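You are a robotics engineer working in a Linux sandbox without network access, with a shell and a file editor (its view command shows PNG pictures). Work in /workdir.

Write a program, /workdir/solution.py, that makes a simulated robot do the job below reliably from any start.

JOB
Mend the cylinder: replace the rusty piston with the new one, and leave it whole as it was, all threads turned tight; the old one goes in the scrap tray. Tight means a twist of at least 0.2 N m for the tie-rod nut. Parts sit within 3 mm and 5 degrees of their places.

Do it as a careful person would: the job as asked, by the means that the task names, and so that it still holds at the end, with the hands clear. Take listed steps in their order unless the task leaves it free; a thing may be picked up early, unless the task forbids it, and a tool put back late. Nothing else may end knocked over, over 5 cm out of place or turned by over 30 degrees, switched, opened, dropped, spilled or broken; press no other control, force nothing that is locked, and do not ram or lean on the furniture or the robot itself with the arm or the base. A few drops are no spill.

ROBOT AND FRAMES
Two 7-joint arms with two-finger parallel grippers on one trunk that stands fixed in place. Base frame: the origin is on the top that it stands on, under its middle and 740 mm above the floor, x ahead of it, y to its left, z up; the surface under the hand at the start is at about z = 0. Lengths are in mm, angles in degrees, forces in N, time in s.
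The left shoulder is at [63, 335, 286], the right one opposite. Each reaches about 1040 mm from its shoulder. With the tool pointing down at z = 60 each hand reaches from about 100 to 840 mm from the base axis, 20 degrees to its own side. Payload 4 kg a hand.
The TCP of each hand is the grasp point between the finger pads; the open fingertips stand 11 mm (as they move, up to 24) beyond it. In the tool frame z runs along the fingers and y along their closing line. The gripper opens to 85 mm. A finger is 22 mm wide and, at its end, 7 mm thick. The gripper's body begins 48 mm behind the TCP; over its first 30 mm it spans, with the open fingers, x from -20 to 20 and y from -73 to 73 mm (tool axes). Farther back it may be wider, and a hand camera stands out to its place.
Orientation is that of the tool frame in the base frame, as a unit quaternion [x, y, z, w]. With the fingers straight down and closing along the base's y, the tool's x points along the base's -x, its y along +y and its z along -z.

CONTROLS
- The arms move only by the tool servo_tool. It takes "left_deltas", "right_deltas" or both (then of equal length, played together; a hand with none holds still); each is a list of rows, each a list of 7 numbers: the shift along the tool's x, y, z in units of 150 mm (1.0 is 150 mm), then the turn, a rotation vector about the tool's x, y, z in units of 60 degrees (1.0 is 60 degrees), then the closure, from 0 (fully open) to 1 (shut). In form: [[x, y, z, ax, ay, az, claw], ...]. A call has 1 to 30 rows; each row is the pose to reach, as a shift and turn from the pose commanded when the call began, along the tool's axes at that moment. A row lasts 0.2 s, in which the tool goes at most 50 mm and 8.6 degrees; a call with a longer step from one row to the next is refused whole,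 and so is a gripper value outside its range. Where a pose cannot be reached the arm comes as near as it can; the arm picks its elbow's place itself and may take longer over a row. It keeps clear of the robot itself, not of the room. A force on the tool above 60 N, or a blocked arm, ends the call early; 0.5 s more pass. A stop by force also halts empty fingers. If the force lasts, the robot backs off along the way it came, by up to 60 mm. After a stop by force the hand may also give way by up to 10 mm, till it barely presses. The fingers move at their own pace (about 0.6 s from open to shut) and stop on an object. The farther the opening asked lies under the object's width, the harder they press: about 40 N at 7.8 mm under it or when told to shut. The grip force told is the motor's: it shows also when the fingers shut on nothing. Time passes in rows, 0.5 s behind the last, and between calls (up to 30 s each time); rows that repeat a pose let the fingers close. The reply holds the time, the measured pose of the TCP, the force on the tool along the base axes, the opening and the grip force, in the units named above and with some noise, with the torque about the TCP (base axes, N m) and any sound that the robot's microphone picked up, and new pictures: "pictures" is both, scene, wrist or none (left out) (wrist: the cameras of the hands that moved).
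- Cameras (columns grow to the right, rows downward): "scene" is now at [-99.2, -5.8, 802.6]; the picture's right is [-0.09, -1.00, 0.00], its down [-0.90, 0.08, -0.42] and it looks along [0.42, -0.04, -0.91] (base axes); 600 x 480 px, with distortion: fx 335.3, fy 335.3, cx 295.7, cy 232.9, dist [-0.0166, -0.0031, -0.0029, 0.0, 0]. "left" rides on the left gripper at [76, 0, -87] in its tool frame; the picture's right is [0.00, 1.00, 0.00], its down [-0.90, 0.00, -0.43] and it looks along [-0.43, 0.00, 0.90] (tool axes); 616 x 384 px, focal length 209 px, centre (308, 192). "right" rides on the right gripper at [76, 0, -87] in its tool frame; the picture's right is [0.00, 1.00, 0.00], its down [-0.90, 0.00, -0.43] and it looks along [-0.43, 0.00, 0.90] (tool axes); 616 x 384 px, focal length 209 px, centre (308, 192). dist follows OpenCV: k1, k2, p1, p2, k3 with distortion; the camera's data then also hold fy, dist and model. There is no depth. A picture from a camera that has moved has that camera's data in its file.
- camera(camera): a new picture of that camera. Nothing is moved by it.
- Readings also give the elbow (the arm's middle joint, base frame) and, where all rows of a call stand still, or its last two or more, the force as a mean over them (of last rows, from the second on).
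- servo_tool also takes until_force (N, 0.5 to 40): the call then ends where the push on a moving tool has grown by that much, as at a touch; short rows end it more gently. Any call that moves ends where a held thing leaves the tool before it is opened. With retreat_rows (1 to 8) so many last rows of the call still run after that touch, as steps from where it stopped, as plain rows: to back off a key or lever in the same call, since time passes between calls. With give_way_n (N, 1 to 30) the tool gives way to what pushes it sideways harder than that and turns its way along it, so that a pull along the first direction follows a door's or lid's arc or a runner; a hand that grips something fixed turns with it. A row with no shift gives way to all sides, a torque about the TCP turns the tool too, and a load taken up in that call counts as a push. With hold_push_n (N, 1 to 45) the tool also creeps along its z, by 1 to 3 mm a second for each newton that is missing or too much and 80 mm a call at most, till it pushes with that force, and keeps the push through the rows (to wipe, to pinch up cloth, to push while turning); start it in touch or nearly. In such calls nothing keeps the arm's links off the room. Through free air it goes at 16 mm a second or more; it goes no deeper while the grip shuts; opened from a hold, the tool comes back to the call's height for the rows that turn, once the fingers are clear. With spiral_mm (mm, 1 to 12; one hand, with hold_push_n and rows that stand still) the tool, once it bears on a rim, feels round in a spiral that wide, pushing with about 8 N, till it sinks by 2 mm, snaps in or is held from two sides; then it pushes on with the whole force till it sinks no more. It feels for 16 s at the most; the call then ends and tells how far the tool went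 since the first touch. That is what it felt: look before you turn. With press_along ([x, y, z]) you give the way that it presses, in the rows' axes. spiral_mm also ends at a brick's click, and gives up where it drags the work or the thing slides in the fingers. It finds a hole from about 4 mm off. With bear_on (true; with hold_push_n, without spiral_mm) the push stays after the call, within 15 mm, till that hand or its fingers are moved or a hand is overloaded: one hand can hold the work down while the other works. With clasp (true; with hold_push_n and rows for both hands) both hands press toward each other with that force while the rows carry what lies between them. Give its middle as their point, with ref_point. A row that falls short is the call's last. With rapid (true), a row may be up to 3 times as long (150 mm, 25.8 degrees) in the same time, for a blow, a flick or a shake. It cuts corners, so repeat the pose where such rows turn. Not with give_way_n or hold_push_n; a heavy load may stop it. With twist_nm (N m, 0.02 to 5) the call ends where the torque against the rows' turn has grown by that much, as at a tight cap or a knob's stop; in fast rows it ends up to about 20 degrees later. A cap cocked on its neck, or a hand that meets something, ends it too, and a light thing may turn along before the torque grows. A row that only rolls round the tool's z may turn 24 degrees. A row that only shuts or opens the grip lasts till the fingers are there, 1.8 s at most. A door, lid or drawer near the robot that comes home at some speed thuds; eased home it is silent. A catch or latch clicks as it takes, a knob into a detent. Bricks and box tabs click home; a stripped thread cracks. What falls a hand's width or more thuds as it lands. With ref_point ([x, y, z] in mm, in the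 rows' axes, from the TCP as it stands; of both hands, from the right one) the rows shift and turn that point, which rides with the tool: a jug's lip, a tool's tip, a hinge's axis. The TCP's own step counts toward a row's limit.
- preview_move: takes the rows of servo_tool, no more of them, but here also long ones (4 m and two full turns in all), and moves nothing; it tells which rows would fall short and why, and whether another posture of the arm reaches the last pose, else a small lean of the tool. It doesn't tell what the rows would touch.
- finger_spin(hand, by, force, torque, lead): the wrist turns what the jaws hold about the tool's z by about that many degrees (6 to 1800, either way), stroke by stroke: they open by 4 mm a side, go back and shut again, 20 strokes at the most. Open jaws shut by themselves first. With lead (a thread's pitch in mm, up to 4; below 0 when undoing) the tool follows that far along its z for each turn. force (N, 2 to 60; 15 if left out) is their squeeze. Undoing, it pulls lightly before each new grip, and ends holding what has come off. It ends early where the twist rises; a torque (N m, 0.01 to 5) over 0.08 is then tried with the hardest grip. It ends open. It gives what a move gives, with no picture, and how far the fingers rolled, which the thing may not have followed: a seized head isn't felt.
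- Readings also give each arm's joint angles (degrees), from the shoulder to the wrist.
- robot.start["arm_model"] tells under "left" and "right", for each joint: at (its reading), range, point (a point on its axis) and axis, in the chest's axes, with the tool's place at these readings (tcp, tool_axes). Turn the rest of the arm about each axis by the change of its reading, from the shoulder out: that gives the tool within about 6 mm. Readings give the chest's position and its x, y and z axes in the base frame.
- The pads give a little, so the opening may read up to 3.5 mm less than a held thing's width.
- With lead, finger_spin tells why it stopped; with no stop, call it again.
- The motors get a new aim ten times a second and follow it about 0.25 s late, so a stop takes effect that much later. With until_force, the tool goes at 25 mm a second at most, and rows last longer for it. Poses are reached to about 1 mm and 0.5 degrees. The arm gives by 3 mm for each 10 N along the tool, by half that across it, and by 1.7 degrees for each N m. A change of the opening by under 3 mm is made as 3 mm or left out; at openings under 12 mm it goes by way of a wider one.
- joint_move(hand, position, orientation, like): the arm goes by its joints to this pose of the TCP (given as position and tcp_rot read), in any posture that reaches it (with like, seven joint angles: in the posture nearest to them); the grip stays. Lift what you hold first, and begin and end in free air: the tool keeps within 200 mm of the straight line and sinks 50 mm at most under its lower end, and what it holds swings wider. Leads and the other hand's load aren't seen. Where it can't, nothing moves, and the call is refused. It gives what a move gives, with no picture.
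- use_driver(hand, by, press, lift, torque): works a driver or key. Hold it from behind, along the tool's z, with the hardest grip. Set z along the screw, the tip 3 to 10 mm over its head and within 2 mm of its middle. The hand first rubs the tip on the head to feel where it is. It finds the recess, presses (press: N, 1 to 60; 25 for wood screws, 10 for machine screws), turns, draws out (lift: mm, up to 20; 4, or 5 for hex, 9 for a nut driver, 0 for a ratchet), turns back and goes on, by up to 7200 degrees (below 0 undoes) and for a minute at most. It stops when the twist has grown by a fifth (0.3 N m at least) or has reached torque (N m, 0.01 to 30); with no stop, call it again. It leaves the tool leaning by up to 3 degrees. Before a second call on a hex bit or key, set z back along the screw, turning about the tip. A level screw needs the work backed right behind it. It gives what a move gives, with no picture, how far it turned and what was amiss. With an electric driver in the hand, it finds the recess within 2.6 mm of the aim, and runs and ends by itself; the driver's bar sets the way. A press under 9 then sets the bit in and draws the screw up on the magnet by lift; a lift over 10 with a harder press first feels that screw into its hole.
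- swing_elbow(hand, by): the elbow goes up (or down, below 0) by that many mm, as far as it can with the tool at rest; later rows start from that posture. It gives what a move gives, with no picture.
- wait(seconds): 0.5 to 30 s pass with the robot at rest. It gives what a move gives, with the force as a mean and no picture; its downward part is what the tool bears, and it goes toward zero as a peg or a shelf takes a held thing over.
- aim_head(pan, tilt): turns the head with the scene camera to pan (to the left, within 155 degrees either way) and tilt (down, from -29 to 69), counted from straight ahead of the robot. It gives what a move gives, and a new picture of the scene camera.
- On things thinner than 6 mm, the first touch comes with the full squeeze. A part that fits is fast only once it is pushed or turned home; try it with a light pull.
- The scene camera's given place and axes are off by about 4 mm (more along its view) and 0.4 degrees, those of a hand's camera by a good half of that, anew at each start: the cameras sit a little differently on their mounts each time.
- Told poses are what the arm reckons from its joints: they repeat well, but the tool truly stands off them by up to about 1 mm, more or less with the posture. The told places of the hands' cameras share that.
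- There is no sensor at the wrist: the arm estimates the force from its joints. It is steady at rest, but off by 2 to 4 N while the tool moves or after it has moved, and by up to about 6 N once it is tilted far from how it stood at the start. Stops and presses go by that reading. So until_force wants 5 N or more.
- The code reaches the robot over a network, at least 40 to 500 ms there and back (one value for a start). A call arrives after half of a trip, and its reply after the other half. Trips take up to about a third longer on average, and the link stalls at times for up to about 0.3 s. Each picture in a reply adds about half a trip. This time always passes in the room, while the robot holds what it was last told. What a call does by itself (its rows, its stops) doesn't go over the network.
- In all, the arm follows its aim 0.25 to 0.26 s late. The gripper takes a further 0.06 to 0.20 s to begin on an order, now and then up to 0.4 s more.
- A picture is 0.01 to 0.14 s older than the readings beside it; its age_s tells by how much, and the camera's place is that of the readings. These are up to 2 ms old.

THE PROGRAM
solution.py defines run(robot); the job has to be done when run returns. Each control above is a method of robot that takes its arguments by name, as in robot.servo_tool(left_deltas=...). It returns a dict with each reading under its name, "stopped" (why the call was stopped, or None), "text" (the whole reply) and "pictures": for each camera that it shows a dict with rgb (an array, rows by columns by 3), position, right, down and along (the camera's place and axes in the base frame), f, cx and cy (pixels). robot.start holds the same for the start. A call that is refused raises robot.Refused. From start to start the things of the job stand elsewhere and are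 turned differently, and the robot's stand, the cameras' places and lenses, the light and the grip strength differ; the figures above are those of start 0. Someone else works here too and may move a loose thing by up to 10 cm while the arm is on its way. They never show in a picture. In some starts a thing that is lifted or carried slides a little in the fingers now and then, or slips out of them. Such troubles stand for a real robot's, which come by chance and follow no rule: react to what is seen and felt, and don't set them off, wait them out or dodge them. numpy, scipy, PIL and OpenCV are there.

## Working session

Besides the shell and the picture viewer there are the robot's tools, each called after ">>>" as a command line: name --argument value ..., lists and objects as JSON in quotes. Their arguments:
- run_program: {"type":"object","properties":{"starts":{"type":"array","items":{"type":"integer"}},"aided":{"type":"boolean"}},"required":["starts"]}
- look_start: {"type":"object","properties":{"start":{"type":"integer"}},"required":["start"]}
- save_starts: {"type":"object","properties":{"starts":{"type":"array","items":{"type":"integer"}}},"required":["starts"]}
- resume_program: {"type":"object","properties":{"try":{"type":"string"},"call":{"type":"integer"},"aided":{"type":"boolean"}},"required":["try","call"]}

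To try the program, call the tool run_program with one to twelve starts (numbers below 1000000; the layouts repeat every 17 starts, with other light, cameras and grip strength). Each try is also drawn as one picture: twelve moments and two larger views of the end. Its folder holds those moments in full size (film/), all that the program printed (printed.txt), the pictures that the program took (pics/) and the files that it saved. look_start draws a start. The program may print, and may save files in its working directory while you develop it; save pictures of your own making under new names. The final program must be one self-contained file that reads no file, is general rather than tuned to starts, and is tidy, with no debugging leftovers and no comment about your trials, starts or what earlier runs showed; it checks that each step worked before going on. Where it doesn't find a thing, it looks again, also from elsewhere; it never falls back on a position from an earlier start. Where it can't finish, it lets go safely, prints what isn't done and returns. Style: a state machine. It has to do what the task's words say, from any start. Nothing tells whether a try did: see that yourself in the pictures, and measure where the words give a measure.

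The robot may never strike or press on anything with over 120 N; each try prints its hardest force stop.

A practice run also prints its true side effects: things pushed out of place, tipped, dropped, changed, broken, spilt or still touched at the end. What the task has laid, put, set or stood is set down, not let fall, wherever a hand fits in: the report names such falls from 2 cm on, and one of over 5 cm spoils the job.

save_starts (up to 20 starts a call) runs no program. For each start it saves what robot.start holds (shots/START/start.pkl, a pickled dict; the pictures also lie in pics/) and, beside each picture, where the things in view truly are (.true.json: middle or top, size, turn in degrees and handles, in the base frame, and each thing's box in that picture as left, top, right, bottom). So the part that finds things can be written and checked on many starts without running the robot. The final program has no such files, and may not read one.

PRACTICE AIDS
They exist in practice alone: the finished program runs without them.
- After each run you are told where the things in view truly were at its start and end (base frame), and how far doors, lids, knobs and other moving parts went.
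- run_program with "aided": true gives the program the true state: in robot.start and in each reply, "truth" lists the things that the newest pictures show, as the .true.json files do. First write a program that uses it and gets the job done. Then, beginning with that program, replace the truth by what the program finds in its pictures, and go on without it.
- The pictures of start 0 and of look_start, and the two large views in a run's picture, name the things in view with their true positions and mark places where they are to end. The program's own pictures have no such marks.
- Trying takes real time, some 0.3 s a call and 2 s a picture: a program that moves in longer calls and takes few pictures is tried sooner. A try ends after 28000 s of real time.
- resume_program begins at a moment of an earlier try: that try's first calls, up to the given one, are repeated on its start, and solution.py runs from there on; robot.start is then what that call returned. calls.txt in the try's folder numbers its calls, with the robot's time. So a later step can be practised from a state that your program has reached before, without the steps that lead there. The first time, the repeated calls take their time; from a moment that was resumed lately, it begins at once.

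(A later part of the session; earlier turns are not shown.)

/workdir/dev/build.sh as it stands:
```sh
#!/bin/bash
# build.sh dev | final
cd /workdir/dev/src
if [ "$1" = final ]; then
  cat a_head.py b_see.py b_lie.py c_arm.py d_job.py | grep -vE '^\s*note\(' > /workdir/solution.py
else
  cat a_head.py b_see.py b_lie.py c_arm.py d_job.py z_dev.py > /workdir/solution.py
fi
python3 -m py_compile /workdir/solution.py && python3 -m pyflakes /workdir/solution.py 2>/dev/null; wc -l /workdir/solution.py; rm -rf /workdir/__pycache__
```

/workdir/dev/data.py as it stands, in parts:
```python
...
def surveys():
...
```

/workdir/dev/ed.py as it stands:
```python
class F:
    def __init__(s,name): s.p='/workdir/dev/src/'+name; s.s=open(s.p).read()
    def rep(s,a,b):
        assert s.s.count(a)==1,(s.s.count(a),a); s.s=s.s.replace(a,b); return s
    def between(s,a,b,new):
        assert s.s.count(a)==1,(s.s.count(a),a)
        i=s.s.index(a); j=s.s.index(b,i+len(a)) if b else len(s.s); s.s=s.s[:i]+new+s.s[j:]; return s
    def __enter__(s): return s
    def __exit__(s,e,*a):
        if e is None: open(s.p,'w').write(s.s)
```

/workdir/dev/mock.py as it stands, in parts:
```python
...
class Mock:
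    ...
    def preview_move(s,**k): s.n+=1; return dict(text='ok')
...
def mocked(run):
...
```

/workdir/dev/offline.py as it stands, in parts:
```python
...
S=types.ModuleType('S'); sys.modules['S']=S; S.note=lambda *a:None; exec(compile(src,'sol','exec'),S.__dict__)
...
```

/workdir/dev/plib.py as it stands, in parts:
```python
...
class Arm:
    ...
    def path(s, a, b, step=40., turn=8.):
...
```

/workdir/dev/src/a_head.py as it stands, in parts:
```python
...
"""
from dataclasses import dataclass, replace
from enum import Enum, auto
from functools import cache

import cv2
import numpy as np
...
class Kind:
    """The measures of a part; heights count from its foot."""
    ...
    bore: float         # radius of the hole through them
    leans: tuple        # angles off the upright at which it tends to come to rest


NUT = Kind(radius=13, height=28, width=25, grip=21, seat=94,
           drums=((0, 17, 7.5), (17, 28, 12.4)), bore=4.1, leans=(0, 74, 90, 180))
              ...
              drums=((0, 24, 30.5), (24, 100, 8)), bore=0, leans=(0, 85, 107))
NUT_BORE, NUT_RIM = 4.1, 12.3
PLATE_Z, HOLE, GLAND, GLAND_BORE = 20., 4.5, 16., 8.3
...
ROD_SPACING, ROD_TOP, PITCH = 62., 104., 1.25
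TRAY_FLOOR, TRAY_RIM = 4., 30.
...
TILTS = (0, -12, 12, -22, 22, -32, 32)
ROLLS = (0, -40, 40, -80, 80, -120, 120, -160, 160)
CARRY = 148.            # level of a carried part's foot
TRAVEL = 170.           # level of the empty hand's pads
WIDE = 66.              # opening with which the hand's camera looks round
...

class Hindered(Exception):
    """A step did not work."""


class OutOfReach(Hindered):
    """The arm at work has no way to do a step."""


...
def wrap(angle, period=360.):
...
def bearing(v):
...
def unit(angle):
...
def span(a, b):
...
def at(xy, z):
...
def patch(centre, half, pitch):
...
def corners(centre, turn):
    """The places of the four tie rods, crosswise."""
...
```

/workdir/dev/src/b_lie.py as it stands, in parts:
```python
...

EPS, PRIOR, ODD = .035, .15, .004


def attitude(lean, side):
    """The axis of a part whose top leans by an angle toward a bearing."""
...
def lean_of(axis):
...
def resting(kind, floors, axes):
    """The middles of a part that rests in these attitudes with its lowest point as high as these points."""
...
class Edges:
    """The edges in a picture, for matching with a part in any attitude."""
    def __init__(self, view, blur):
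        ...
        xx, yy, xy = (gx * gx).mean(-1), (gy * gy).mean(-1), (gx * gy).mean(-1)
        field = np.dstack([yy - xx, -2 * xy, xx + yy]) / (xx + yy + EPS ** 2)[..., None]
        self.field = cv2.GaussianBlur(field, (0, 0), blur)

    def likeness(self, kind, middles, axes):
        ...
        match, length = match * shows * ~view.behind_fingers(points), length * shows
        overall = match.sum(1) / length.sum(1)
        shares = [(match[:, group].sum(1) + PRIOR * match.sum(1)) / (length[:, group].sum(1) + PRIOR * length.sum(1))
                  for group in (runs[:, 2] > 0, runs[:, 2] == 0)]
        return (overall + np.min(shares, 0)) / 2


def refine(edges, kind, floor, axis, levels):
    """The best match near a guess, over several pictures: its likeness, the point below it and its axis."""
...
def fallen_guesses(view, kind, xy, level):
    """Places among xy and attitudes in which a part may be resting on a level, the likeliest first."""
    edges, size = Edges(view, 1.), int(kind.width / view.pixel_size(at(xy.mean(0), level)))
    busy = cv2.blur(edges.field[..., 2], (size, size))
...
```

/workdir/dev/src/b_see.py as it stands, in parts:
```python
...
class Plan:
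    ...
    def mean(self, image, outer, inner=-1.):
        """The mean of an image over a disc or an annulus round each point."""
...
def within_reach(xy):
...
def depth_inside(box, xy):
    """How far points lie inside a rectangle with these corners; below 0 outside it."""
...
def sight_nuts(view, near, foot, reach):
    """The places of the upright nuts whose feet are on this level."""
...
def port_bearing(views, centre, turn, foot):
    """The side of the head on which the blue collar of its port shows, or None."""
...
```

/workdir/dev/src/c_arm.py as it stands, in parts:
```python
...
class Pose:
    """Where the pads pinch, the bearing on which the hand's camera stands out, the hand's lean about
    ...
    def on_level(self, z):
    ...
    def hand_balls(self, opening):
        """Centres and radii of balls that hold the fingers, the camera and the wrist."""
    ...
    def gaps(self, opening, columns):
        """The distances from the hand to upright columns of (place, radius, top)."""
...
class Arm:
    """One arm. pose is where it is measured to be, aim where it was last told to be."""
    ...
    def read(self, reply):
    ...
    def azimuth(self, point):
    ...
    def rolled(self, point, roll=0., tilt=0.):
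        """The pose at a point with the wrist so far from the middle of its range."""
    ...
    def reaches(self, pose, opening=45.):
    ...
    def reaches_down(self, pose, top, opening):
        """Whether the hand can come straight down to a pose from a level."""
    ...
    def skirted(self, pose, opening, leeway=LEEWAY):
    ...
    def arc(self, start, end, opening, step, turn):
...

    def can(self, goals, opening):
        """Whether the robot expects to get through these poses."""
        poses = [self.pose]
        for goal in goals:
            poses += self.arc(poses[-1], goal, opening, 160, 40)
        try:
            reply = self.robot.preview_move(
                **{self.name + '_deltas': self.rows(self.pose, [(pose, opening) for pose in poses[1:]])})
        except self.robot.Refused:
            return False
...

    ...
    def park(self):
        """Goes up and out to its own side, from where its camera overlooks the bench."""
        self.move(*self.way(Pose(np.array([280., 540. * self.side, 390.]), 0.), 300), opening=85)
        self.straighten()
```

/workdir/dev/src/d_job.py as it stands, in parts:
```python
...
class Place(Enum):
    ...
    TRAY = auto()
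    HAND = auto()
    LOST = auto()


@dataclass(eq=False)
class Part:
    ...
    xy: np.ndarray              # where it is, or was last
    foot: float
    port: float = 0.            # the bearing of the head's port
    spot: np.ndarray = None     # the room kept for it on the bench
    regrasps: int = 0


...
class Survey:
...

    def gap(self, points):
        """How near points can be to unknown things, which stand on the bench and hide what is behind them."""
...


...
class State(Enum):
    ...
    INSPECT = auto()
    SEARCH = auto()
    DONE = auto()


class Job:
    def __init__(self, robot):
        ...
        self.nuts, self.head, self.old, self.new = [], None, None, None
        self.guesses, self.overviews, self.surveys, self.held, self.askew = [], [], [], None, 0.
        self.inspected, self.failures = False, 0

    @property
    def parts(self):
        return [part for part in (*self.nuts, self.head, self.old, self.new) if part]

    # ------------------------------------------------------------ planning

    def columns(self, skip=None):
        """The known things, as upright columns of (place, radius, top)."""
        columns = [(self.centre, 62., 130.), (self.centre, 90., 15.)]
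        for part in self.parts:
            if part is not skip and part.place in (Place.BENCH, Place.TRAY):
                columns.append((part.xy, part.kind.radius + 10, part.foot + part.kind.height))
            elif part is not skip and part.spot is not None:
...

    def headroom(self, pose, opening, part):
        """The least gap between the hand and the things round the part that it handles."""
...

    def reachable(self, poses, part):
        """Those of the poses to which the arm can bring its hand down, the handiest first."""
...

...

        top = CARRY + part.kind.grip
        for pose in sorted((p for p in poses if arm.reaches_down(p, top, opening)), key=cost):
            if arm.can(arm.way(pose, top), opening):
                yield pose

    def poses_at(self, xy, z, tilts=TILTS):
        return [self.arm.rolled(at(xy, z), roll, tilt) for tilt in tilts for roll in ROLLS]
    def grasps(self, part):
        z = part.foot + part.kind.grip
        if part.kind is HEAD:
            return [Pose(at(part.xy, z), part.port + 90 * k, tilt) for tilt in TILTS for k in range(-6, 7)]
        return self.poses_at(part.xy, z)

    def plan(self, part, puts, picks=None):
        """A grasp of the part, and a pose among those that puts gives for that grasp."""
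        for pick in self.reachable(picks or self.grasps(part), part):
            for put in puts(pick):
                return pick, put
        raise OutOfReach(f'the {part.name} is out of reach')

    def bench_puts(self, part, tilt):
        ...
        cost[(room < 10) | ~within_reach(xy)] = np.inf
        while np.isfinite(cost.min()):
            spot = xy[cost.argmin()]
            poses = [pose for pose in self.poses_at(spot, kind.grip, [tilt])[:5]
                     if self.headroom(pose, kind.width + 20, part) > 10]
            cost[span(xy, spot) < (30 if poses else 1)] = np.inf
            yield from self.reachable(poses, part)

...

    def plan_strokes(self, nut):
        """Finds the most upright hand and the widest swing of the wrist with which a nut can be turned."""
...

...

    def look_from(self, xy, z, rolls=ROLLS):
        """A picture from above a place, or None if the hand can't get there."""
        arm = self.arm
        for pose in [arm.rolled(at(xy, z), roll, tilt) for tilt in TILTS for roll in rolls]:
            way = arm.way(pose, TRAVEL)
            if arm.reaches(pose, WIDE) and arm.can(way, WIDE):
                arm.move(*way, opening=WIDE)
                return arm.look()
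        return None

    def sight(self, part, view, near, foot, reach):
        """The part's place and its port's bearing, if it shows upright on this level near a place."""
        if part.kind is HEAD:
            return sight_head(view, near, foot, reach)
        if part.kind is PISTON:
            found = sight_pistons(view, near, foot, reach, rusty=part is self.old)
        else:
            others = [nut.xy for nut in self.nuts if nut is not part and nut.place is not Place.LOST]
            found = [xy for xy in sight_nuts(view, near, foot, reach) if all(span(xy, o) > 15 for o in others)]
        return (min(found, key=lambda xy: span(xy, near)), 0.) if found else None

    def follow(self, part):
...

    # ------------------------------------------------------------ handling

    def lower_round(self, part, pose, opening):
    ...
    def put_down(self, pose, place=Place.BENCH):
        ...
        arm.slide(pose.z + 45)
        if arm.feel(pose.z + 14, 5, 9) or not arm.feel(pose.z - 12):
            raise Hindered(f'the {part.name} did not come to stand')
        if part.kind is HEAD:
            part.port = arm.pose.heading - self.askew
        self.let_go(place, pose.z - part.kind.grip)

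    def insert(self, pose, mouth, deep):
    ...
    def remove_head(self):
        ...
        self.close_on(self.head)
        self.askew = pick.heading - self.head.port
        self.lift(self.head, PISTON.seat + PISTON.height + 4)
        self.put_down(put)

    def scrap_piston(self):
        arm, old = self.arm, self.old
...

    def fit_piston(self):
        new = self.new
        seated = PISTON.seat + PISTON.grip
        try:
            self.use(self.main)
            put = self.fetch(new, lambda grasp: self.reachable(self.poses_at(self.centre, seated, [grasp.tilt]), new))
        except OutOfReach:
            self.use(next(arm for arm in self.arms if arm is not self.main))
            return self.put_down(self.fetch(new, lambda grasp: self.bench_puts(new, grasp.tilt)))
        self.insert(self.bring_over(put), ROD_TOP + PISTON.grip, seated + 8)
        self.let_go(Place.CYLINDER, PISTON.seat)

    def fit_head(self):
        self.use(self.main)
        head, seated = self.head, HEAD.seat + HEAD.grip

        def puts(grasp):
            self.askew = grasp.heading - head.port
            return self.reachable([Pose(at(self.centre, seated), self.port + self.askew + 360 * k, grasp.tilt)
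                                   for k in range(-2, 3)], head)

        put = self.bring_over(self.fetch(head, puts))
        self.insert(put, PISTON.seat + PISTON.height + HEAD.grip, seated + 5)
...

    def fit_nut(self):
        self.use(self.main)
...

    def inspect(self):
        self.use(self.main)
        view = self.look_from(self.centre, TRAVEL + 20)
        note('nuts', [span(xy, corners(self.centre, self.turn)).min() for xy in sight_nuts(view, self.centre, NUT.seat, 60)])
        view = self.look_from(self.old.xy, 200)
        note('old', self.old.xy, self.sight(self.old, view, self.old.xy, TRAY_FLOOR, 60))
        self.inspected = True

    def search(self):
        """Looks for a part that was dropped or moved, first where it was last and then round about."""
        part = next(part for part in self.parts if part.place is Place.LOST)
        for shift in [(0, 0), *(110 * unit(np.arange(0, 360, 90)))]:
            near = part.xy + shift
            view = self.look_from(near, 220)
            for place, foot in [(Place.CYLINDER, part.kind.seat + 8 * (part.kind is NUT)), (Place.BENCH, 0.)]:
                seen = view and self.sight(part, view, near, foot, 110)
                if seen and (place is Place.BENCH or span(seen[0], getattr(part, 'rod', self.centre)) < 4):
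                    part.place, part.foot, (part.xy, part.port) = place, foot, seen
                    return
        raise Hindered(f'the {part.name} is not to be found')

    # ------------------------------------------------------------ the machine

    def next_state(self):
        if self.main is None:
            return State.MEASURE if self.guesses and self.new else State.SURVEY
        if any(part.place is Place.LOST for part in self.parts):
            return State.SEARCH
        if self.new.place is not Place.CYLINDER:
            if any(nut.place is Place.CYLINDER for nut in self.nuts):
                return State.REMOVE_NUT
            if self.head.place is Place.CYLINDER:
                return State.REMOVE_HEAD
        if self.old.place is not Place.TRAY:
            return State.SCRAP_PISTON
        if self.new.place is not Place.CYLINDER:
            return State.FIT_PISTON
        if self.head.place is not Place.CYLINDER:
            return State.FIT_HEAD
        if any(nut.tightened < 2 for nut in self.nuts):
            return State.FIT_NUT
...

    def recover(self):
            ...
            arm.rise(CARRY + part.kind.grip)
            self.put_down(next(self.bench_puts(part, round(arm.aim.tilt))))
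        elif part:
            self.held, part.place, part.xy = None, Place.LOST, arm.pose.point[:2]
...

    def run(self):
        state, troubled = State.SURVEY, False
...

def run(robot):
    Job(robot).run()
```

```bash
cd /workdir; cp -r dev/src dev/src_bak1; cat > /tmp/p1.py <<'E'
import sys; sys.path.insert(0,'/workdir/dev')
from ed import F
with F('a_head.py') as f:
    f.rep('''    leans: tuple        # angles off the upright at which it tends to come to rest
''','''    leans: tuple        # angles off the upright at which it tends to come to rest
    poise: float        # height at which it is gripped to be stood up again
    perch: tuple        # the levels between which it can lodge on the cylinder
''')
    f.between('NUT = Kind(','NUT_BORE, NUT_RIM','''NUT = Kind(radius=13, height=28, width=25, grip=21, seat=94, drums=((0, 17, 7.5), (17, 28, 12.4)),
           bore=4.1, leans=(0, 74, 90, 180), poise=22, perch=(88, 104))
HEAD = Kind(radius=60, height=36, width=32, grip=31.5, seat=74, drums=((20, 36, 16),),
            bore=8.3, leans=(0, 25), poise=31.5, perch=(74, 134))
PISTON = Kind(radius=31, height=100, width=16, grip=67, seat=30, drums=((0, 24, 30.5), (24, 100, 8)),
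              bore=0, leans=(0, 85, 107), poise=50, perch=(30, 80))
''')
    f.rep('''ROLLS = (0,''','''STEEP_TILTS = (-38, 45, 62)     # for standing a part up
ROLLS = (0,''')
    f.rep('''    """The arm at work has no way to do a step."""
''','''    """The arm at work has no way to move a part."""

    def __init__(self, part):
        super().__init__(f'the {part.name} is out of reach')
        self.part = part
''')
with F('b_lie.py') as f:
    f.rep('''EPS, PRIOR, ODD = .035, .15, .004


''','')
    f.rep('EPS ** 2','.035 ** 2').rep('ODD *','.004 *')
    f.rep('''        shares = [(match[:, group].sum(1) + PRIOR * match.sum(1)) / (length[:, group].sum(1) + PRIOR * length.sum(1))
                  for group in (runs[:, 2] > 0, runs[:, 2] == 0)]
        return (overall + np.min(shares, 0)) / 2
''','''        sides, rings = (match @ weights / (length @ weights) for weights in .15 + np.array([along, ~along]))
        return (overall + np.minimum(sides, rings)) / 2
''')
    f.rep("        overall = match.sum(1) / length.sum(1)\n","        overall, along = match.sum(1) / length.sum(1), runs[:, 2] > 0\n")
    f.rep('''    edges, size = Edges''','''    if not len(xy):
        return []
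    edges, size = Edges''')
    f.s+='''

def sight_fallen(views, kind, xy, levels):
    """Matches of a part that rests among xy, the best first: likeness, the point below it and its axis."""
    edges = [Edges(view, .5) for view in views]
    guesses = fallen_guesses(views[0], kind, xy, np.mean(levels))
    return sorted((refine(edges, kind, *guess, levels) for guess in guesses), key=lambda match: -match[0])
'''
with F('c_arm.py') as f:
    f.rep('''    def can(self, goals, opening):
        """Whether the robot expects to get through these poses."""
        poses = [self.pose]
        for goal in goals:
            poses += self.arc(poses[-1], goal, opening, 160, 40)
        try:
            reply = self.robot.preview_move(
                **{self.name + '_deltas': self.rows(self.pose, [(pose, opening) for pose in poses[1:]])})
''','''    def route(self, goals, opening, step, turn):
        return [pose for start, goal in zip([self.pose, *goals], goals)
                for pose in self.arc(start, goal, opening, step, turn)]

    def can(self, goals, opening):
        """Whether the robot expects to get through these poses."""
        steps = [(pose, opening) for pose in self.route(goals, opening, 160, 40)]
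        try:
            reply = self.robot.preview_move(**{self.name + '_deltas': self.rows(self.pose, steps)})
''')
    f.rep('''        self.move(*self.way(Pose(np.array([280., 540. * self.side, 390.]), 0.), 300), opening=85)
''','''        way = self.way(Pose(np.array([280., 540. * self.side, 390.]), 0.), 300)
        if not self.can(way, 85):
            reach = np.clip(span(self.pose.point, self.base), 320, 480)
            nearer = at(self.base + reach * unit(self.azimuth(self.pose.point)), way[0].z)
            way[0] = self.skirted(Pose(nearer, self.pose.heading), 85)
        self.move(*way, opening=85)
''')
with F('d_job.py') as f:
    f.rep('''    HAND = auto()
    LOST = auto()
''','''    HAND = auto()
    ASTRAY = auto()             # found, but not upright or out of the way
    LOST = auto()
''')
    f.rep('''    foot: float
    port: float = 0.            # the bearing of the head's port
''','''    foot: float                 # the level on which it rests
    port: float = 0.            # the bearing of the head's port
    lean: float = 0.            # of its axis off the upright, toward the bearing side
    side: float = 0.
''')
    f.rep('''    def gap(self, points):''','''    def shows(self, xy):
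        """Which points lie on the bare bench or by the known things."""
        return self.lookup(self.gap_map, xy) > 0

    def gap(self, points):''')
    f.rep('''    SEARCH = auto()
''','''    SEARCH = auto()
    RETRIEVE = auto()
''')
    f.rep('''        self.guesses, self.overviews, self.surveys, self.held, self.askew = [], [], [], None, 0.
''','''        self.guesses, self.overviews, self.surveys, self.held = [], [], [], None
        self.blocked = []                   # spots where a part could not be put down
        self.misses = []                    # places where a fallen part could not be gripped
''')
    f.rep('''    # ------------------------------------------------------------ planning
''','''    @property
    def helper(self):
        return next(arm for arm in self.arms if arm is not self.main)

    # ------------------------------------------------------------ planning
''')
    f.rep('''        columns = [(self.centre, 62., 130.), (self.centre, 90., 15.)]
        for part in self.parts:
            if part is not skip and part.place in (Place.BENCH, Place.TRAY):
''','''        columns = [(self.centre, 62., 130.), (self.centre, 90., 15.), *[(xy, 20., 40.) for xy in self.blocked]]
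        for part in self.parts:
            if part is not skip and part.place in (Place.BENCH, Place.TRAY, Place.ASTRAY):
''')
    f.between('    def headroom(self','    def reachable(self','''    def leeway(self, pose, opening):
        """The least gap between the hand and the tray or the unknown things."""
        centres, radii = pose.hand_balls(opening)
        unknown = np.max([survey.gap(centres) for survey in self.surveys], 0)
        rim = np.hypot(depth_inside(self.tray, centres), (centres[:, 2] - TRAY_RIM).clip(0))
        return (np.minimum(unknown, rim) - radii).min()

    def headroom(self, pose, opening, part):
        """The least gap between the hand and the things round the part that it handles."""
        columns = [c for c in self.columns(part) if c[0] is not self.centre or span(c[0], pose.point) > 50]
        return min([self.leeway(pose, opening), *pose.gaps(opening, columns)])

    def passes(self, way, opening):
        """Whether a way keeps the hand off the unknown things, or as far off as it is now."""
        least = min(0., self.leeway(self.arm.pose, opening) - 5)
        return all(self.leeway(pose, opening) > least for pose in self.arm.route(way, opening, 50, 15))

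''')
    f.rep('''        for pose in sorted((p for p in poses if arm.reaches_down(p, top, opening)), key=cost):
            if arm.can(arm.way(pose, top), opening):
                yield pose
''','''        for pose in sorted((p for p in poses if arm.reaches_down(p, top, opening)), key=cost):
            way = arm.way(pose, top)
            if (pose.tilt in TILTS or self.passes(way[:2], opening)) and arm.can(way, opening):
                yield pose
''')
    f.rep("        raise OutOfReach(f'the {part.name} is out of reach')\n","        raise OutOfReach(part)\n")
    f.rep('''        while np.isfinite(cost.min()):
            spot = xy[cost.argmin()]
            poses = [pose for pose in self.poses_at(spot, kind.grip, [tilt])[:5]
                     if self.headroom(pose, kind.width + 20, part) > 10]
''','''        while np.isfinite(cost.min()):
            spot = xy[cost.argmin()]
            poses = [pose for pose in self.poses_at(spot, kind.grip, [tilt])[:5 if tilt in TILTS else None]
                     if self.arm.reaches(pose) and self.headroom(pose, kind.width + 20, part) > 10]
''')
    f.rep('''    def plan_strokes(self, nut):''','''    def plan_righting(self, part, turn):
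        """A grasp of a part that is astray, and a pose that puts it down turned up by an angle."""
        kind, axis, upright = part.kind, attitude(part.lean, part.side), part.lean == 0
        point = resting(kind, at(part.xy, part.foot), axis) + (kind.poise - kind.height / 2) * axis
        point[2] = max(point[2], part.foot + (25 if part.lean == 180 else 17))

        def sense(pick):
            return 1 if part.lean == 180 or abs(wrap(pick.heading - part.side)) < 90 else -1

        def puts(pick):
            if turn or upright:
                return self.bench_puts(part, pick.tilt + sense(pick) * turn)
            return (replace(put, tilt=pick.tilt) for put in self.bench_puts(part, sense(pick) * min(STEEP_TILTS)))

        picks = [Pose(point, part.side + heading, tilt) for tilt in TILTS + STEEP_TILTS
                 for heading in range(-540, 541, 180 if part.lean % 180 else 30)]
        return self.plan(part, puts, [
            pick for pick in picks if min(STEEP_TILTS) <= pick.tilt + sense(pick) * turn <= max(STEEP_TILTS)
            and (self.headroom(pick, kind.width + 14, part) > 0 or (turn == 0 and pick.tilt in TILTS))])

    def plan_strokes(self, nut):''')
    f.rep("        for pick in self.reachable(picks or self.grasps(part), part):","        for pick in self.reachable(self.grasps(part) if picks is None else picks, part):")
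    f.between('    def look_from(self','    def sight(self','''    def look_from(self, xy, z, rolls=ROLLS):
        """A picture from above a place, or None if the hand can't get there."""
        arm = self.arm
        for pose in [arm.rolled(at(xy, z), roll, tilt) for tilt in TILTS for roll in rolls]:
            way = arm.way(pose, TRAVEL)
            wary = self.surveys and span(xy, self.centre) > 1
            if arm.reaches(pose, WIDE) and (not wary or self.passes(way, WIDE)) and arm.can(way, WIDE):
                arm.move(*way, opening=WIDE)
                return arm.look()
        return None

    def look_round(self, xy):
        """Pictures of a place from close by and from several sides."""
        views, low = [], TRAVEL if span(xy, self.centre) < 200 else 135.
        for z in (low, 230.):
            for rolls in [(-100, -60), (0, -30, 30), (100, 60)]:
                view = len(views) < 3 and self.look_from(self.arm.skirted(self.arm.rolled(at(xy, z)), WIDE).point, z, rolls)
                views += [view] if view else []
        return views

''')
    f.rep('''            others = [nut.xy for nut in self.nuts if nut is not part and nut.place is not Place.LOST]
            found = [xy for xy in sight_nuts(view, near, foot, reach) if all(span(xy, o) > 15 for o in others)]
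''','''            found = [xy for xy in sight_nuts(view, near, foot, reach) if self.vacant(part, xy)]
''')
    f.rep('''    def sight(self, part, view, near, foot, reach):''','''    def vacant(self, part, xy):
        """Whether places are not taken by the other parts, so that this one may be there."""
        others = [other for other in self.parts if other is not part and other.place is not Place.LOST
                  and (other.place is not Place.CYLINDER or other.kind is NUT)]
        return np.all([span(xy, other.xy) > .75 * other.kind.radius + 6 for other in others], 0)

    def sight(self, part, view, near, foot, reach):''')
    f.rep('''    # ------------------------------------------------------------ handling
''','''    def sight_upright(self, part, view, near, reach):
        """The place, the port's bearing, the level and what it stands on, if a part shows upright; or None."""
        kind, home = part.kind, getattr(part, 'rod', self.centre)
        seen = self.sight(part, view, near, ROD_TOP - 2 if kind is NUT else kind.seat, reach)
        if seen and span(seen[0], home) < 4:
            return *seen, ROD_TOP - 2 if kind is NUT else kind.seat, Place.CYLINDER
        for foot, place in [(0., Place.BENCH), (TRAY_FLOOR, Place.TRAY), (np.mean(kind.perch), Place.ASTRAY)]:
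            seen = self.sight(part, view, near, foot, reach)
            if seen and place is (Place.ASTRAY if span(seen[0], self.centre) < 55 else
                                  Place.TRAY if depth_inside(self.tray, seen[0]) > 0 else Place.BENCH):
                return *seen, foot, place
        return None

    def sight_astray(self, part, views, near, reach):
        """The matches of a part in any attitude near a place, the best first."""
        kind, xy = part.kind, patch(near, reach, 1.5 + part.kind.height / 25)
        xy = xy[self.vacant(part, xy) & np.any([survey.shows(xy) for survey in self.surveys], 0)]
        out, matches = span(xy, self.centre), []
        for among, levels in [(out > 95, (0, TRAY_FLOOR)), ((out > 45) & (out <= 95), (0, 16)),
                              ((out < 55) & ((out > 24) | (kind is not NUT)), kind.perch)]:
            matches += [(likeness - .05 * sum(span(floor, miss) < 15 for miss in self.misses), floor, axis)
                        for likeness, floor, axis in sight_fallen(views, kind, xy[among], levels)]
        return sorted(matches, key=lambda match: -match[0])

    def examine(self, part, near):
        """Looks closely at what may be a lost part. Gives whether it is, and notes how it lies."""
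        views, kind = self.look_round(near), part.kind
        if len(views) < 2:
            return False
        seen = [s for s in (self.sight_upright(part, view, near, kind.radius + 10) for view in views) if s]
        note('examine', near, len(views), seen)
        if len(seen) > 1 and span(seen[0][0], seen[-1][0]) < 4 and seen[0][2:] == seen[-1][2:]:
            part.xy, part.port, part.foot, part.place = seen[-1]
            part.lean = 0.
            return True
        for likeness, floor, axis in self.sight_astray(part, views, near, kind.height / 2)[:1]:
            lean = float(lean_of(axis))
            note('astray', likeness, floor, lean, bearing(axis))
            if likeness > .33:
                part.place, part.xy, part.foot, part.side = Place.ASTRAY, floor[:2], floor[2], bearing(axis)
                part.lean = 180. if kind is NUT and abs(lean - 90) > 65 else lean if lean > 8 else 0.
                return True
        return False

    # ------------------------------------------------------------ handling
''')
    f.rep('''        if part.kind is HEAD:
            part.port = arm.pose.heading - self.askew
        self.let_go(place, pose.z - part.kind.grip)
''','''        self.let_go(place, pose.z - part.kind.grip)
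''')
    f.rep('''        if arm.feel(pose.z + 14, 5, 9) or not arm.feel(pose.z - 12):
            raise Hindered(f'the {part.name} did not come to stand')
''','''        if arm.feel(pose.z + 14, 5, 9):
            self.blocked.append(pose.point[:2])
            raise Hindered(f'something is in the way of the {part.name}')
        if not arm.feel(0.):
            raise Hindered(f'the {part.name} did not come to stand')
''')
    f.rep('''        self.askew = pick.heading - self.head.port
        self.lift(self.head, PISTON.seat + PISTON.height + 4)
        self.put_down(put)
''','''        self.lift(self.head, PISTON.seat + PISTON.height + 4)
        self.put_down(put)
        self.head.port += put.heading - pick.heading
''')
    f.between('    def fit_piston(self):','    def fit_nut(self):','''    def fit_piston(self):
        self.use(self.main)
        new, seated = self.new, PISTON.seat + PISTON.grip
        put = self.fetch(new, lambda grasp: self.reachable(self.poses_at(self.centre, seated, [grasp.tilt]), new))
        self.insert(self.bring_over(put), ROD_TOP + PISTON.grip, seated + 8)
        self.let_go(Place.CYLINDER, PISTON.seat)

    def fit_head(self):
        self.use(self.main)
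        head, seated = self.head, HEAD.seat + HEAD.grip

        def puts(grasp):
            heading = grasp.heading + self.port - head.port
            return self.reachable([Pose(at(self.centre, seated), heading + 360 * k, grasp.tilt)
                                   for k in range(-2, 3)], head)

        put = self.bring_over(self.fetch(head, puts))
        self.insert(put, PISTON.seat + PISTON.height + HEAD.grip, seated + 5)
        self.let_go(Place.CYLINDER, HEAD.seat)
        head.port, head.spot = self.port, None

''')
    f.between('    def inspect(self):','    # ------------------------------------------------------------ the machine','''    def inspect(self):
        """Checks that the rusty piston is in the tray, and the head and the nuts are where they were."""
        self.use(self.main)
        old, view = self.old, self.look_from(self.old.xy, 200)
        if view and not old.lean and not self.sight(old, view, old.xy, TRAY_FLOOR, 20):
            old.place = Place.LOST
            raise Hindered('the rusty piston is not where it was put')
        view = self.look_from(self.centre, TRAVEL + 20)
        seen = sight_nuts(view, self.centre, NUT.seat, 60)
        note('nuts', [span(xy, corners(self.centre, self.turn)).min() for xy in seen])
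        for nut in self.nuts:
            if not any(span(xy, nut.rod) < 2 for xy in seen):
                nut.tightened = 1
                raise Hindered('a nut does not show on its seat')
        port = port_bearing([view], self.centre, self.turn, HEAD.seat)
        note('port', port)
        if port is not None and abs(wrap(port - self.port)) > 5:
            raise Hindered('the port of the head points the wrong way')
        self.inspected = True

    def search(self):
        """Looks for a part that was dropped or moved, first where it was last and then all over the bench."""
        part = next(part for part in self.parts if part.place is Place.LOST)
        grid = patch((200, 0), 600, 150)
        lookouts, examined = [part.xy, *sorted(grid[within_reach(grid)], key=lambda xy: span(xy, part.xy))], []
        for arm in self.main, self.helper:
            self.use(arm)
            for near in lookouts:
                view = self.look_from(near, 230)
                for xy in self.suspects(part, view, near) if view else []:
                    if all(span(xy, before) > part.kind.radius for before in examined):
                        if self.examine(part, xy):
                            return
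                        examined.append(xy)
        raise Hindered(f'the {part.name} is not to be found')

    def suspects(self, part, view, near):
        seen = self.sight_upright(part, view, near, 160)
        if seen:
            yield seen[0]
        matches = self.sight_astray(part, [view], near, 160)
        note('suspects', *[(round(m[0], 2), m[1].round()) for m in matches[:4]])
        yield from (floor[:2] for likeness, floor, _ in matches if likeness > max(.35, matches[0][0] - .08))

    def retrieve(self):
        """Brings a part that is astray to a free spot, stood up if the hand has room to turn it."""
        part = next(part for part in self.parts if part.place is Place.ASTRAY)
        for arm, turn in product((self.main, self.helper), dict.fromkeys((min(part.lean, 94.), 0.))):
            self.use(arm)
            with suppress(OutOfReach):
                pick, put = self.plan_righting(part, turn)
                break
        else:
            raise Hindered(f'neither hand gets at the {part.name}')
        note('righting', part.lean, turn, pick.values, put.values)
        part.place, kind = Place.LOST, part.kind
        self.misses.append(part.xy)
        arm.move(*arm.way(pick.on_level(part.foot + kind.height + 25), TRAVEL), opening=kind.width + 14)
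        self.lower_round(part, pick, kind.width + 14)
        arm.grip(0. if part.lean == 180 else kind.width - 10)
        if not 11 < arm.width < kind.width + 4:
            raise Hindered(f'the fingers missed the {part.name}')
        self.misses.pop()
        self.lift(part, PISTON.seat + PISTON.height + 4 if span(part.xy, self.centre) < 60 else part.foot + 15)
        self.put_down(put, Place.LOST)

''')
    f.rep('''        if self.new.place is not Place.CYLINDER:
            if any(nut''','''        if any(part.place is Place.ASTRAY for part in self.parts):
            return State.RETRIEVE
        if self.new.place is not Place.CYLINDER:
            if any(nut''')
    f.rep('''            self.put_down(next(self.bench_puts(part, round(arm.aim.tilt))))
''','''            put = next(self.bench_puts(part, round(arm.aim.tilt)), None)
            if put is None:
                raise Hindered(f'there is no room for the {part.name}')
            self.put_down(put, Place.LOST)
''')
    f.between('    def run(self):','def run(robot):','''    def attempt(self, step):
        """Runs a step. Gives whether it worked."""
        try:
            step()
            return True
        except (Hindered, Dropped, self.robot.Refused) as trouble:
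            print(f'{step.__name__}: {trouble}')
            if isinstance(trouble, OutOfReach) and trouble.part.place in (Place.BENCH, Place.TRAY):
                trouble.part.place = Place.ASTRAY
            self.failures += 1
            return False

    def run(self):
        state = State.SURVEY
        for _ in range(MOST_STEPS):
            note('STATE', state.name)
            if not self.attempt(getattr(self, state.name.lower())):
                any(self.attempt(self.recover) for _ in range(3))
            elif state not in (State.SURVEY, State.SEARCH, State.RETRIEVE):
                self.failures = 0
            state = self.next_state()
            if state is State.DONE or self.failures >= MOST_FAILURES or self.held:
                break
        if self.arm:
            self.attempt(self.arm.park)
        print('The cylinder is mended.' if state is State.DONE else f'Not done: {state.name}')


''')
with F('a_head.py') as f:
    f.rep('from dataclasses import','from contextlib import suppress\nfrom dataclasses import').rep('from functools import cache\n','from functools import cache\nfrom itertools import product\n')
    f.rep('''

class Hindered(''','''MOST_STEPS, MOST_FAILURES = 150, 10


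class Hindered(''')
E
python3 /tmp/p1.py && dev/build.sh dev; sed -n 55,66p dev/src/a_head.py
```

```text
1681 /workdir/solution.py
WIDE = 66.              # opening with which the hand's camera looks round
TALLEST = 280.          # of the things on the bench
THREAD = 2200.          # turn of a nut from its seat to the end of the thread
TIGHT = .3              # N m that a nut has to withstand: more than is asked, as the reading is noisy
MOST_STEPS, MOST_FAILURES = 150, 10


class Hindered(Exception):
    """A step did not work."""


class OutOfReach(Hindered):
```

```bash
cd /workdir; cat > /tmp/p2.py <<'E'
import sys; sys.path.insert(0,'/workdir/dev')
from ed import F
with F('d_job.py') as f:
    f.rep('''                part.lean = 180. if kind is NUT and abs(lean - 90) > 65 else lean if lean > 8 else 0.
''','''                part.lean = 180. if kind is NUT and abs(lean - 90) > 65 else lean if lean > 8 else 0.
                ends = floor + np.outer((-.5, .5), axis) * kind.height
                if part is self.old and part.lean > 100 and depth_inside(self.tray, ends).min() > 0:
                    part.place = Place.TRAY
''')
E
python3 /tmp/p2.py
cat > dev/src/z_drop.py <<'E'


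# ---- deliberate drops, to practise the recovery
_play = Arm.play
_state = {}


def _dropping_play(self, steps, **options):
    if not _state:
        _state.update(rng=np.random.default_rng(int(self.robot.start['pictures']['left']['rgb'].sum())), left=dict(QUOTA))
    rng, kind = _state['rng'], self.load and ('piston' if self.load < 20 else 'nut' if self.load < 28 else 'head')
    moving = kind and span(steps[0][0].point, steps[-1][0].point) > 30
    if kind and not options and _state['left'][kind] > 0 and rng.random() < (CHANCE[kind] if moving else CHANCE[kind] / 8) and self.pose.z > 130:
        _state['left'][kind] -= 1
        k = int(rng.integers(0, len(steps)))
        note('DROP', kind)
        hold = steps[-1][1]
        steps = [(p, o if i < k else self.load + 15) for i, (p, o) in enumerate(steps[:k + 4])]
        steps += steps[-1:] * 2 + [(steps[-1][0], hold)] * 4
    return _play(self, steps, **options)


Arm.play = _dropping_play
E
cat > dev/build.sh <<'E'
#!/bin/bash
# build.sh dev | final | drop "QUOTA" "CHANCE"
cd /workdir/dev/src
if [ "$1" = final ]; then
  cat a_head.py b_see.py b_lie.py c_arm.py d_job.py | grep -vE '^\s*note\(' > /workdir/solution.py
else
  cat a_head.py b_see.py b_lie.py c_arm.py d_job.py z_dev.py > /workdir/solution.py
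fi
if [ "$1" = drop ]; then
  cat z_drop.py >> /workdir/solution.py
  echo "QUOTA, CHANCE = dict($2), dict($3)" >> /workdir/solution.py
fi
python3 -m py_compile /workdir/solution.py && python3 -m pyflakes /workdir/solution.py 2>/dev/null; wc -l /workdir/solution.py; rm -rf /workdir/__pycache__
E
cat > /tmp/t1.py <<'E'
exec(open('/workdir/dev/mock.py').read())
import glob
for run in sorted(glob.glob('runs/022_*')):
    j=mocked(run); arm=j.arm
    arm.pose=arm.aim=arm.rolled(S.at(j.centre,190))
    grid=S.patch((200,0),600,150); grid=grid[S.within_reach(grid)]
    t0=time.time()
    ok=[[any(arm.reaches(p,66) and j.passes(arm.way(p,170),66) for p in [arm.rolled(S.at(xy,z),r,t) for t in S.TILTS[:3] for r in S.ROLLS[:5]]) for xy in grid] for z in (230,135)]
    print(run[-2:],arm.name,j.centre,'looks',np.sum(ok,1),'of',len(grid),'%.0fs'%(time.time()-t0))
    rng=np.random.default_rng(1); res=[]
    t0=time.time()
    for k in range(12):
        nut=j.nuts[0]; xy=j.centre+rng.uniform(100,220)*S.unit(rng.uniform(0,360))
        if max(s.room(xy[None])[0] for s in j.surveys)<12: continue
        nut.place,nut.xy,nut.foot,nut.lean,nut.side=S.Place.ASTRAY,xy,0.,90.,rng.uniform(-180,180)
        for turn in (90,0):
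            try:
                pick,put=j.plan_righting(nut,turn); res.append('%d:%d>%d'%(turn,pick.tilt,put.tilt)); break
            except S.OutOfReach: pass
        else: res.append('none@%s'%xy.round())
    print('   ',*res,'%.0fs'%(time.time()-t0),flush=True)
E
python3 /tmp/t1.py
```

```text
68 left [ 254. -111.] looks [12 11] of 28 1s
    90:-32>58 0:0>0 90:-32>58 0:0>0 0:0>0 0:0>0 0:12>12 0:12>12 0:0>0 0:0>0 0s
69 left [ 254. -161.] looks [12 10] of 28 1s
    0:-22>-22 0:0>0 0:0>0 0:0>0 0:0>0 0:0>0 none@[ 220. -374.] 0:0>0 0:0>0 1s
74 right [204.  39.] looks [9 8] of 28 1s
    90:-32>58 0:0>0 0:0>0 0:0>0 0:-12>-12 0:0>0 0:0>0 0:0>0 0:0>0 0s
75 left [ 254. -111.] looks [12 12] of 28 1s
    0:0>0 0:0>0 90:-32>58 0:0>0 0:0>0 0:0>0 0:12>12 0:12>12 0:0>0 0:0>0 0s
81 left [ 204. -161.] looks [5 5] of 28 1s
    0:0>0 0:32>32 0:-12>-12 0:12>12 none@[ 170. -374.] 90:-32>58 2s
82 left [ 254. -111.] looks [12 10] of 28 1s
    0:-22>-22 0:0>0 0:0>0 0:-12>-12 0:0>0 0:0>0 0:0>0 90:-32>58 0:0>0 1s
83 left [204. -11.] looks [13  9] of 28 1s
    90:-32>58 90:-32>58 90:62>-28 0:0>0 0:0>0 0:12>12 0:0>0 0:0>0 0:0>0 0s
84 right [254. -11.] looks [11 11] of 28 1s
    0:32>32 0:0>0 0:0>0 0:0>0 0:-12>-12 0:12>12 0:0>0 90:-32>58 0:0>0 0s
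```

```bash
cd /workdir; cat > /tmp/t2.py <<'E'
exec(open('/workdir/dev/mock.py').read())
import glob
rows=[]
for run in ['runs/022_start68','runs/022_start81','runs/022_start74']:
    j=mocked(run); xy=j.surveys[0].plan.xy; sh=xy.shape[:2]; P=xy.reshape(-1,2)
    ims=[j.surveys[0].plan.rgb.clip(0,255)]
    known=np.any([s.shows(P) for s in j.surveys],0).reshape(sh); bare=np.max([s.room(P) for s in j.surveys],0).reshape(sh)>0
    ims.append(ims[0]*np.dstack([1+0*known,.3+.7*known,.3+.7*bare]))
    for z in (100,220):
        g=np.max([s.gap(S.at(P,z)) for s in j.surveys],0).reshape(sh)
        ims.append(ims[0]*np.dstack([1+0*g,.3+.7*(g>15),.3+.7*(g>48)]))
    rows.append(np.hstack([i[::-1,::-1][60:330] for i in ims]))
cv2.imwrite('/tmp/hull.png',np.vstack(rows)[...,::-1].astype(np.uint8))
E
python3 /tmp/t2.py
```

```text
(no output)
```

View /tmp/hull.png

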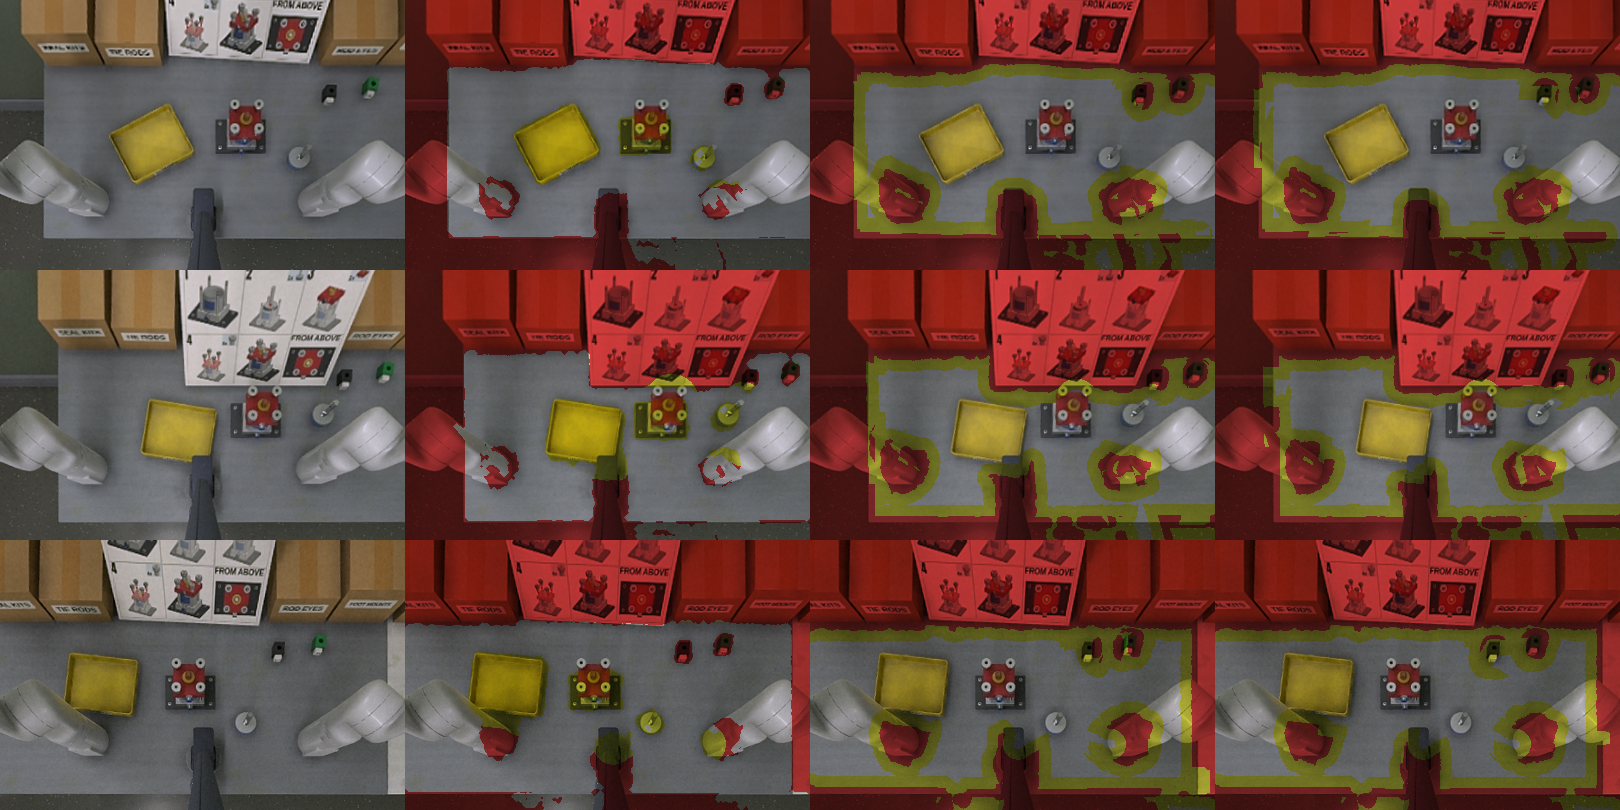

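```bash
cd /workdir; dev/build.sh drop "nut=3, piston=0, head=0" "nut=.5, piston=.5, head=.5"
```

```text
1708 /workdir/solution.py
```

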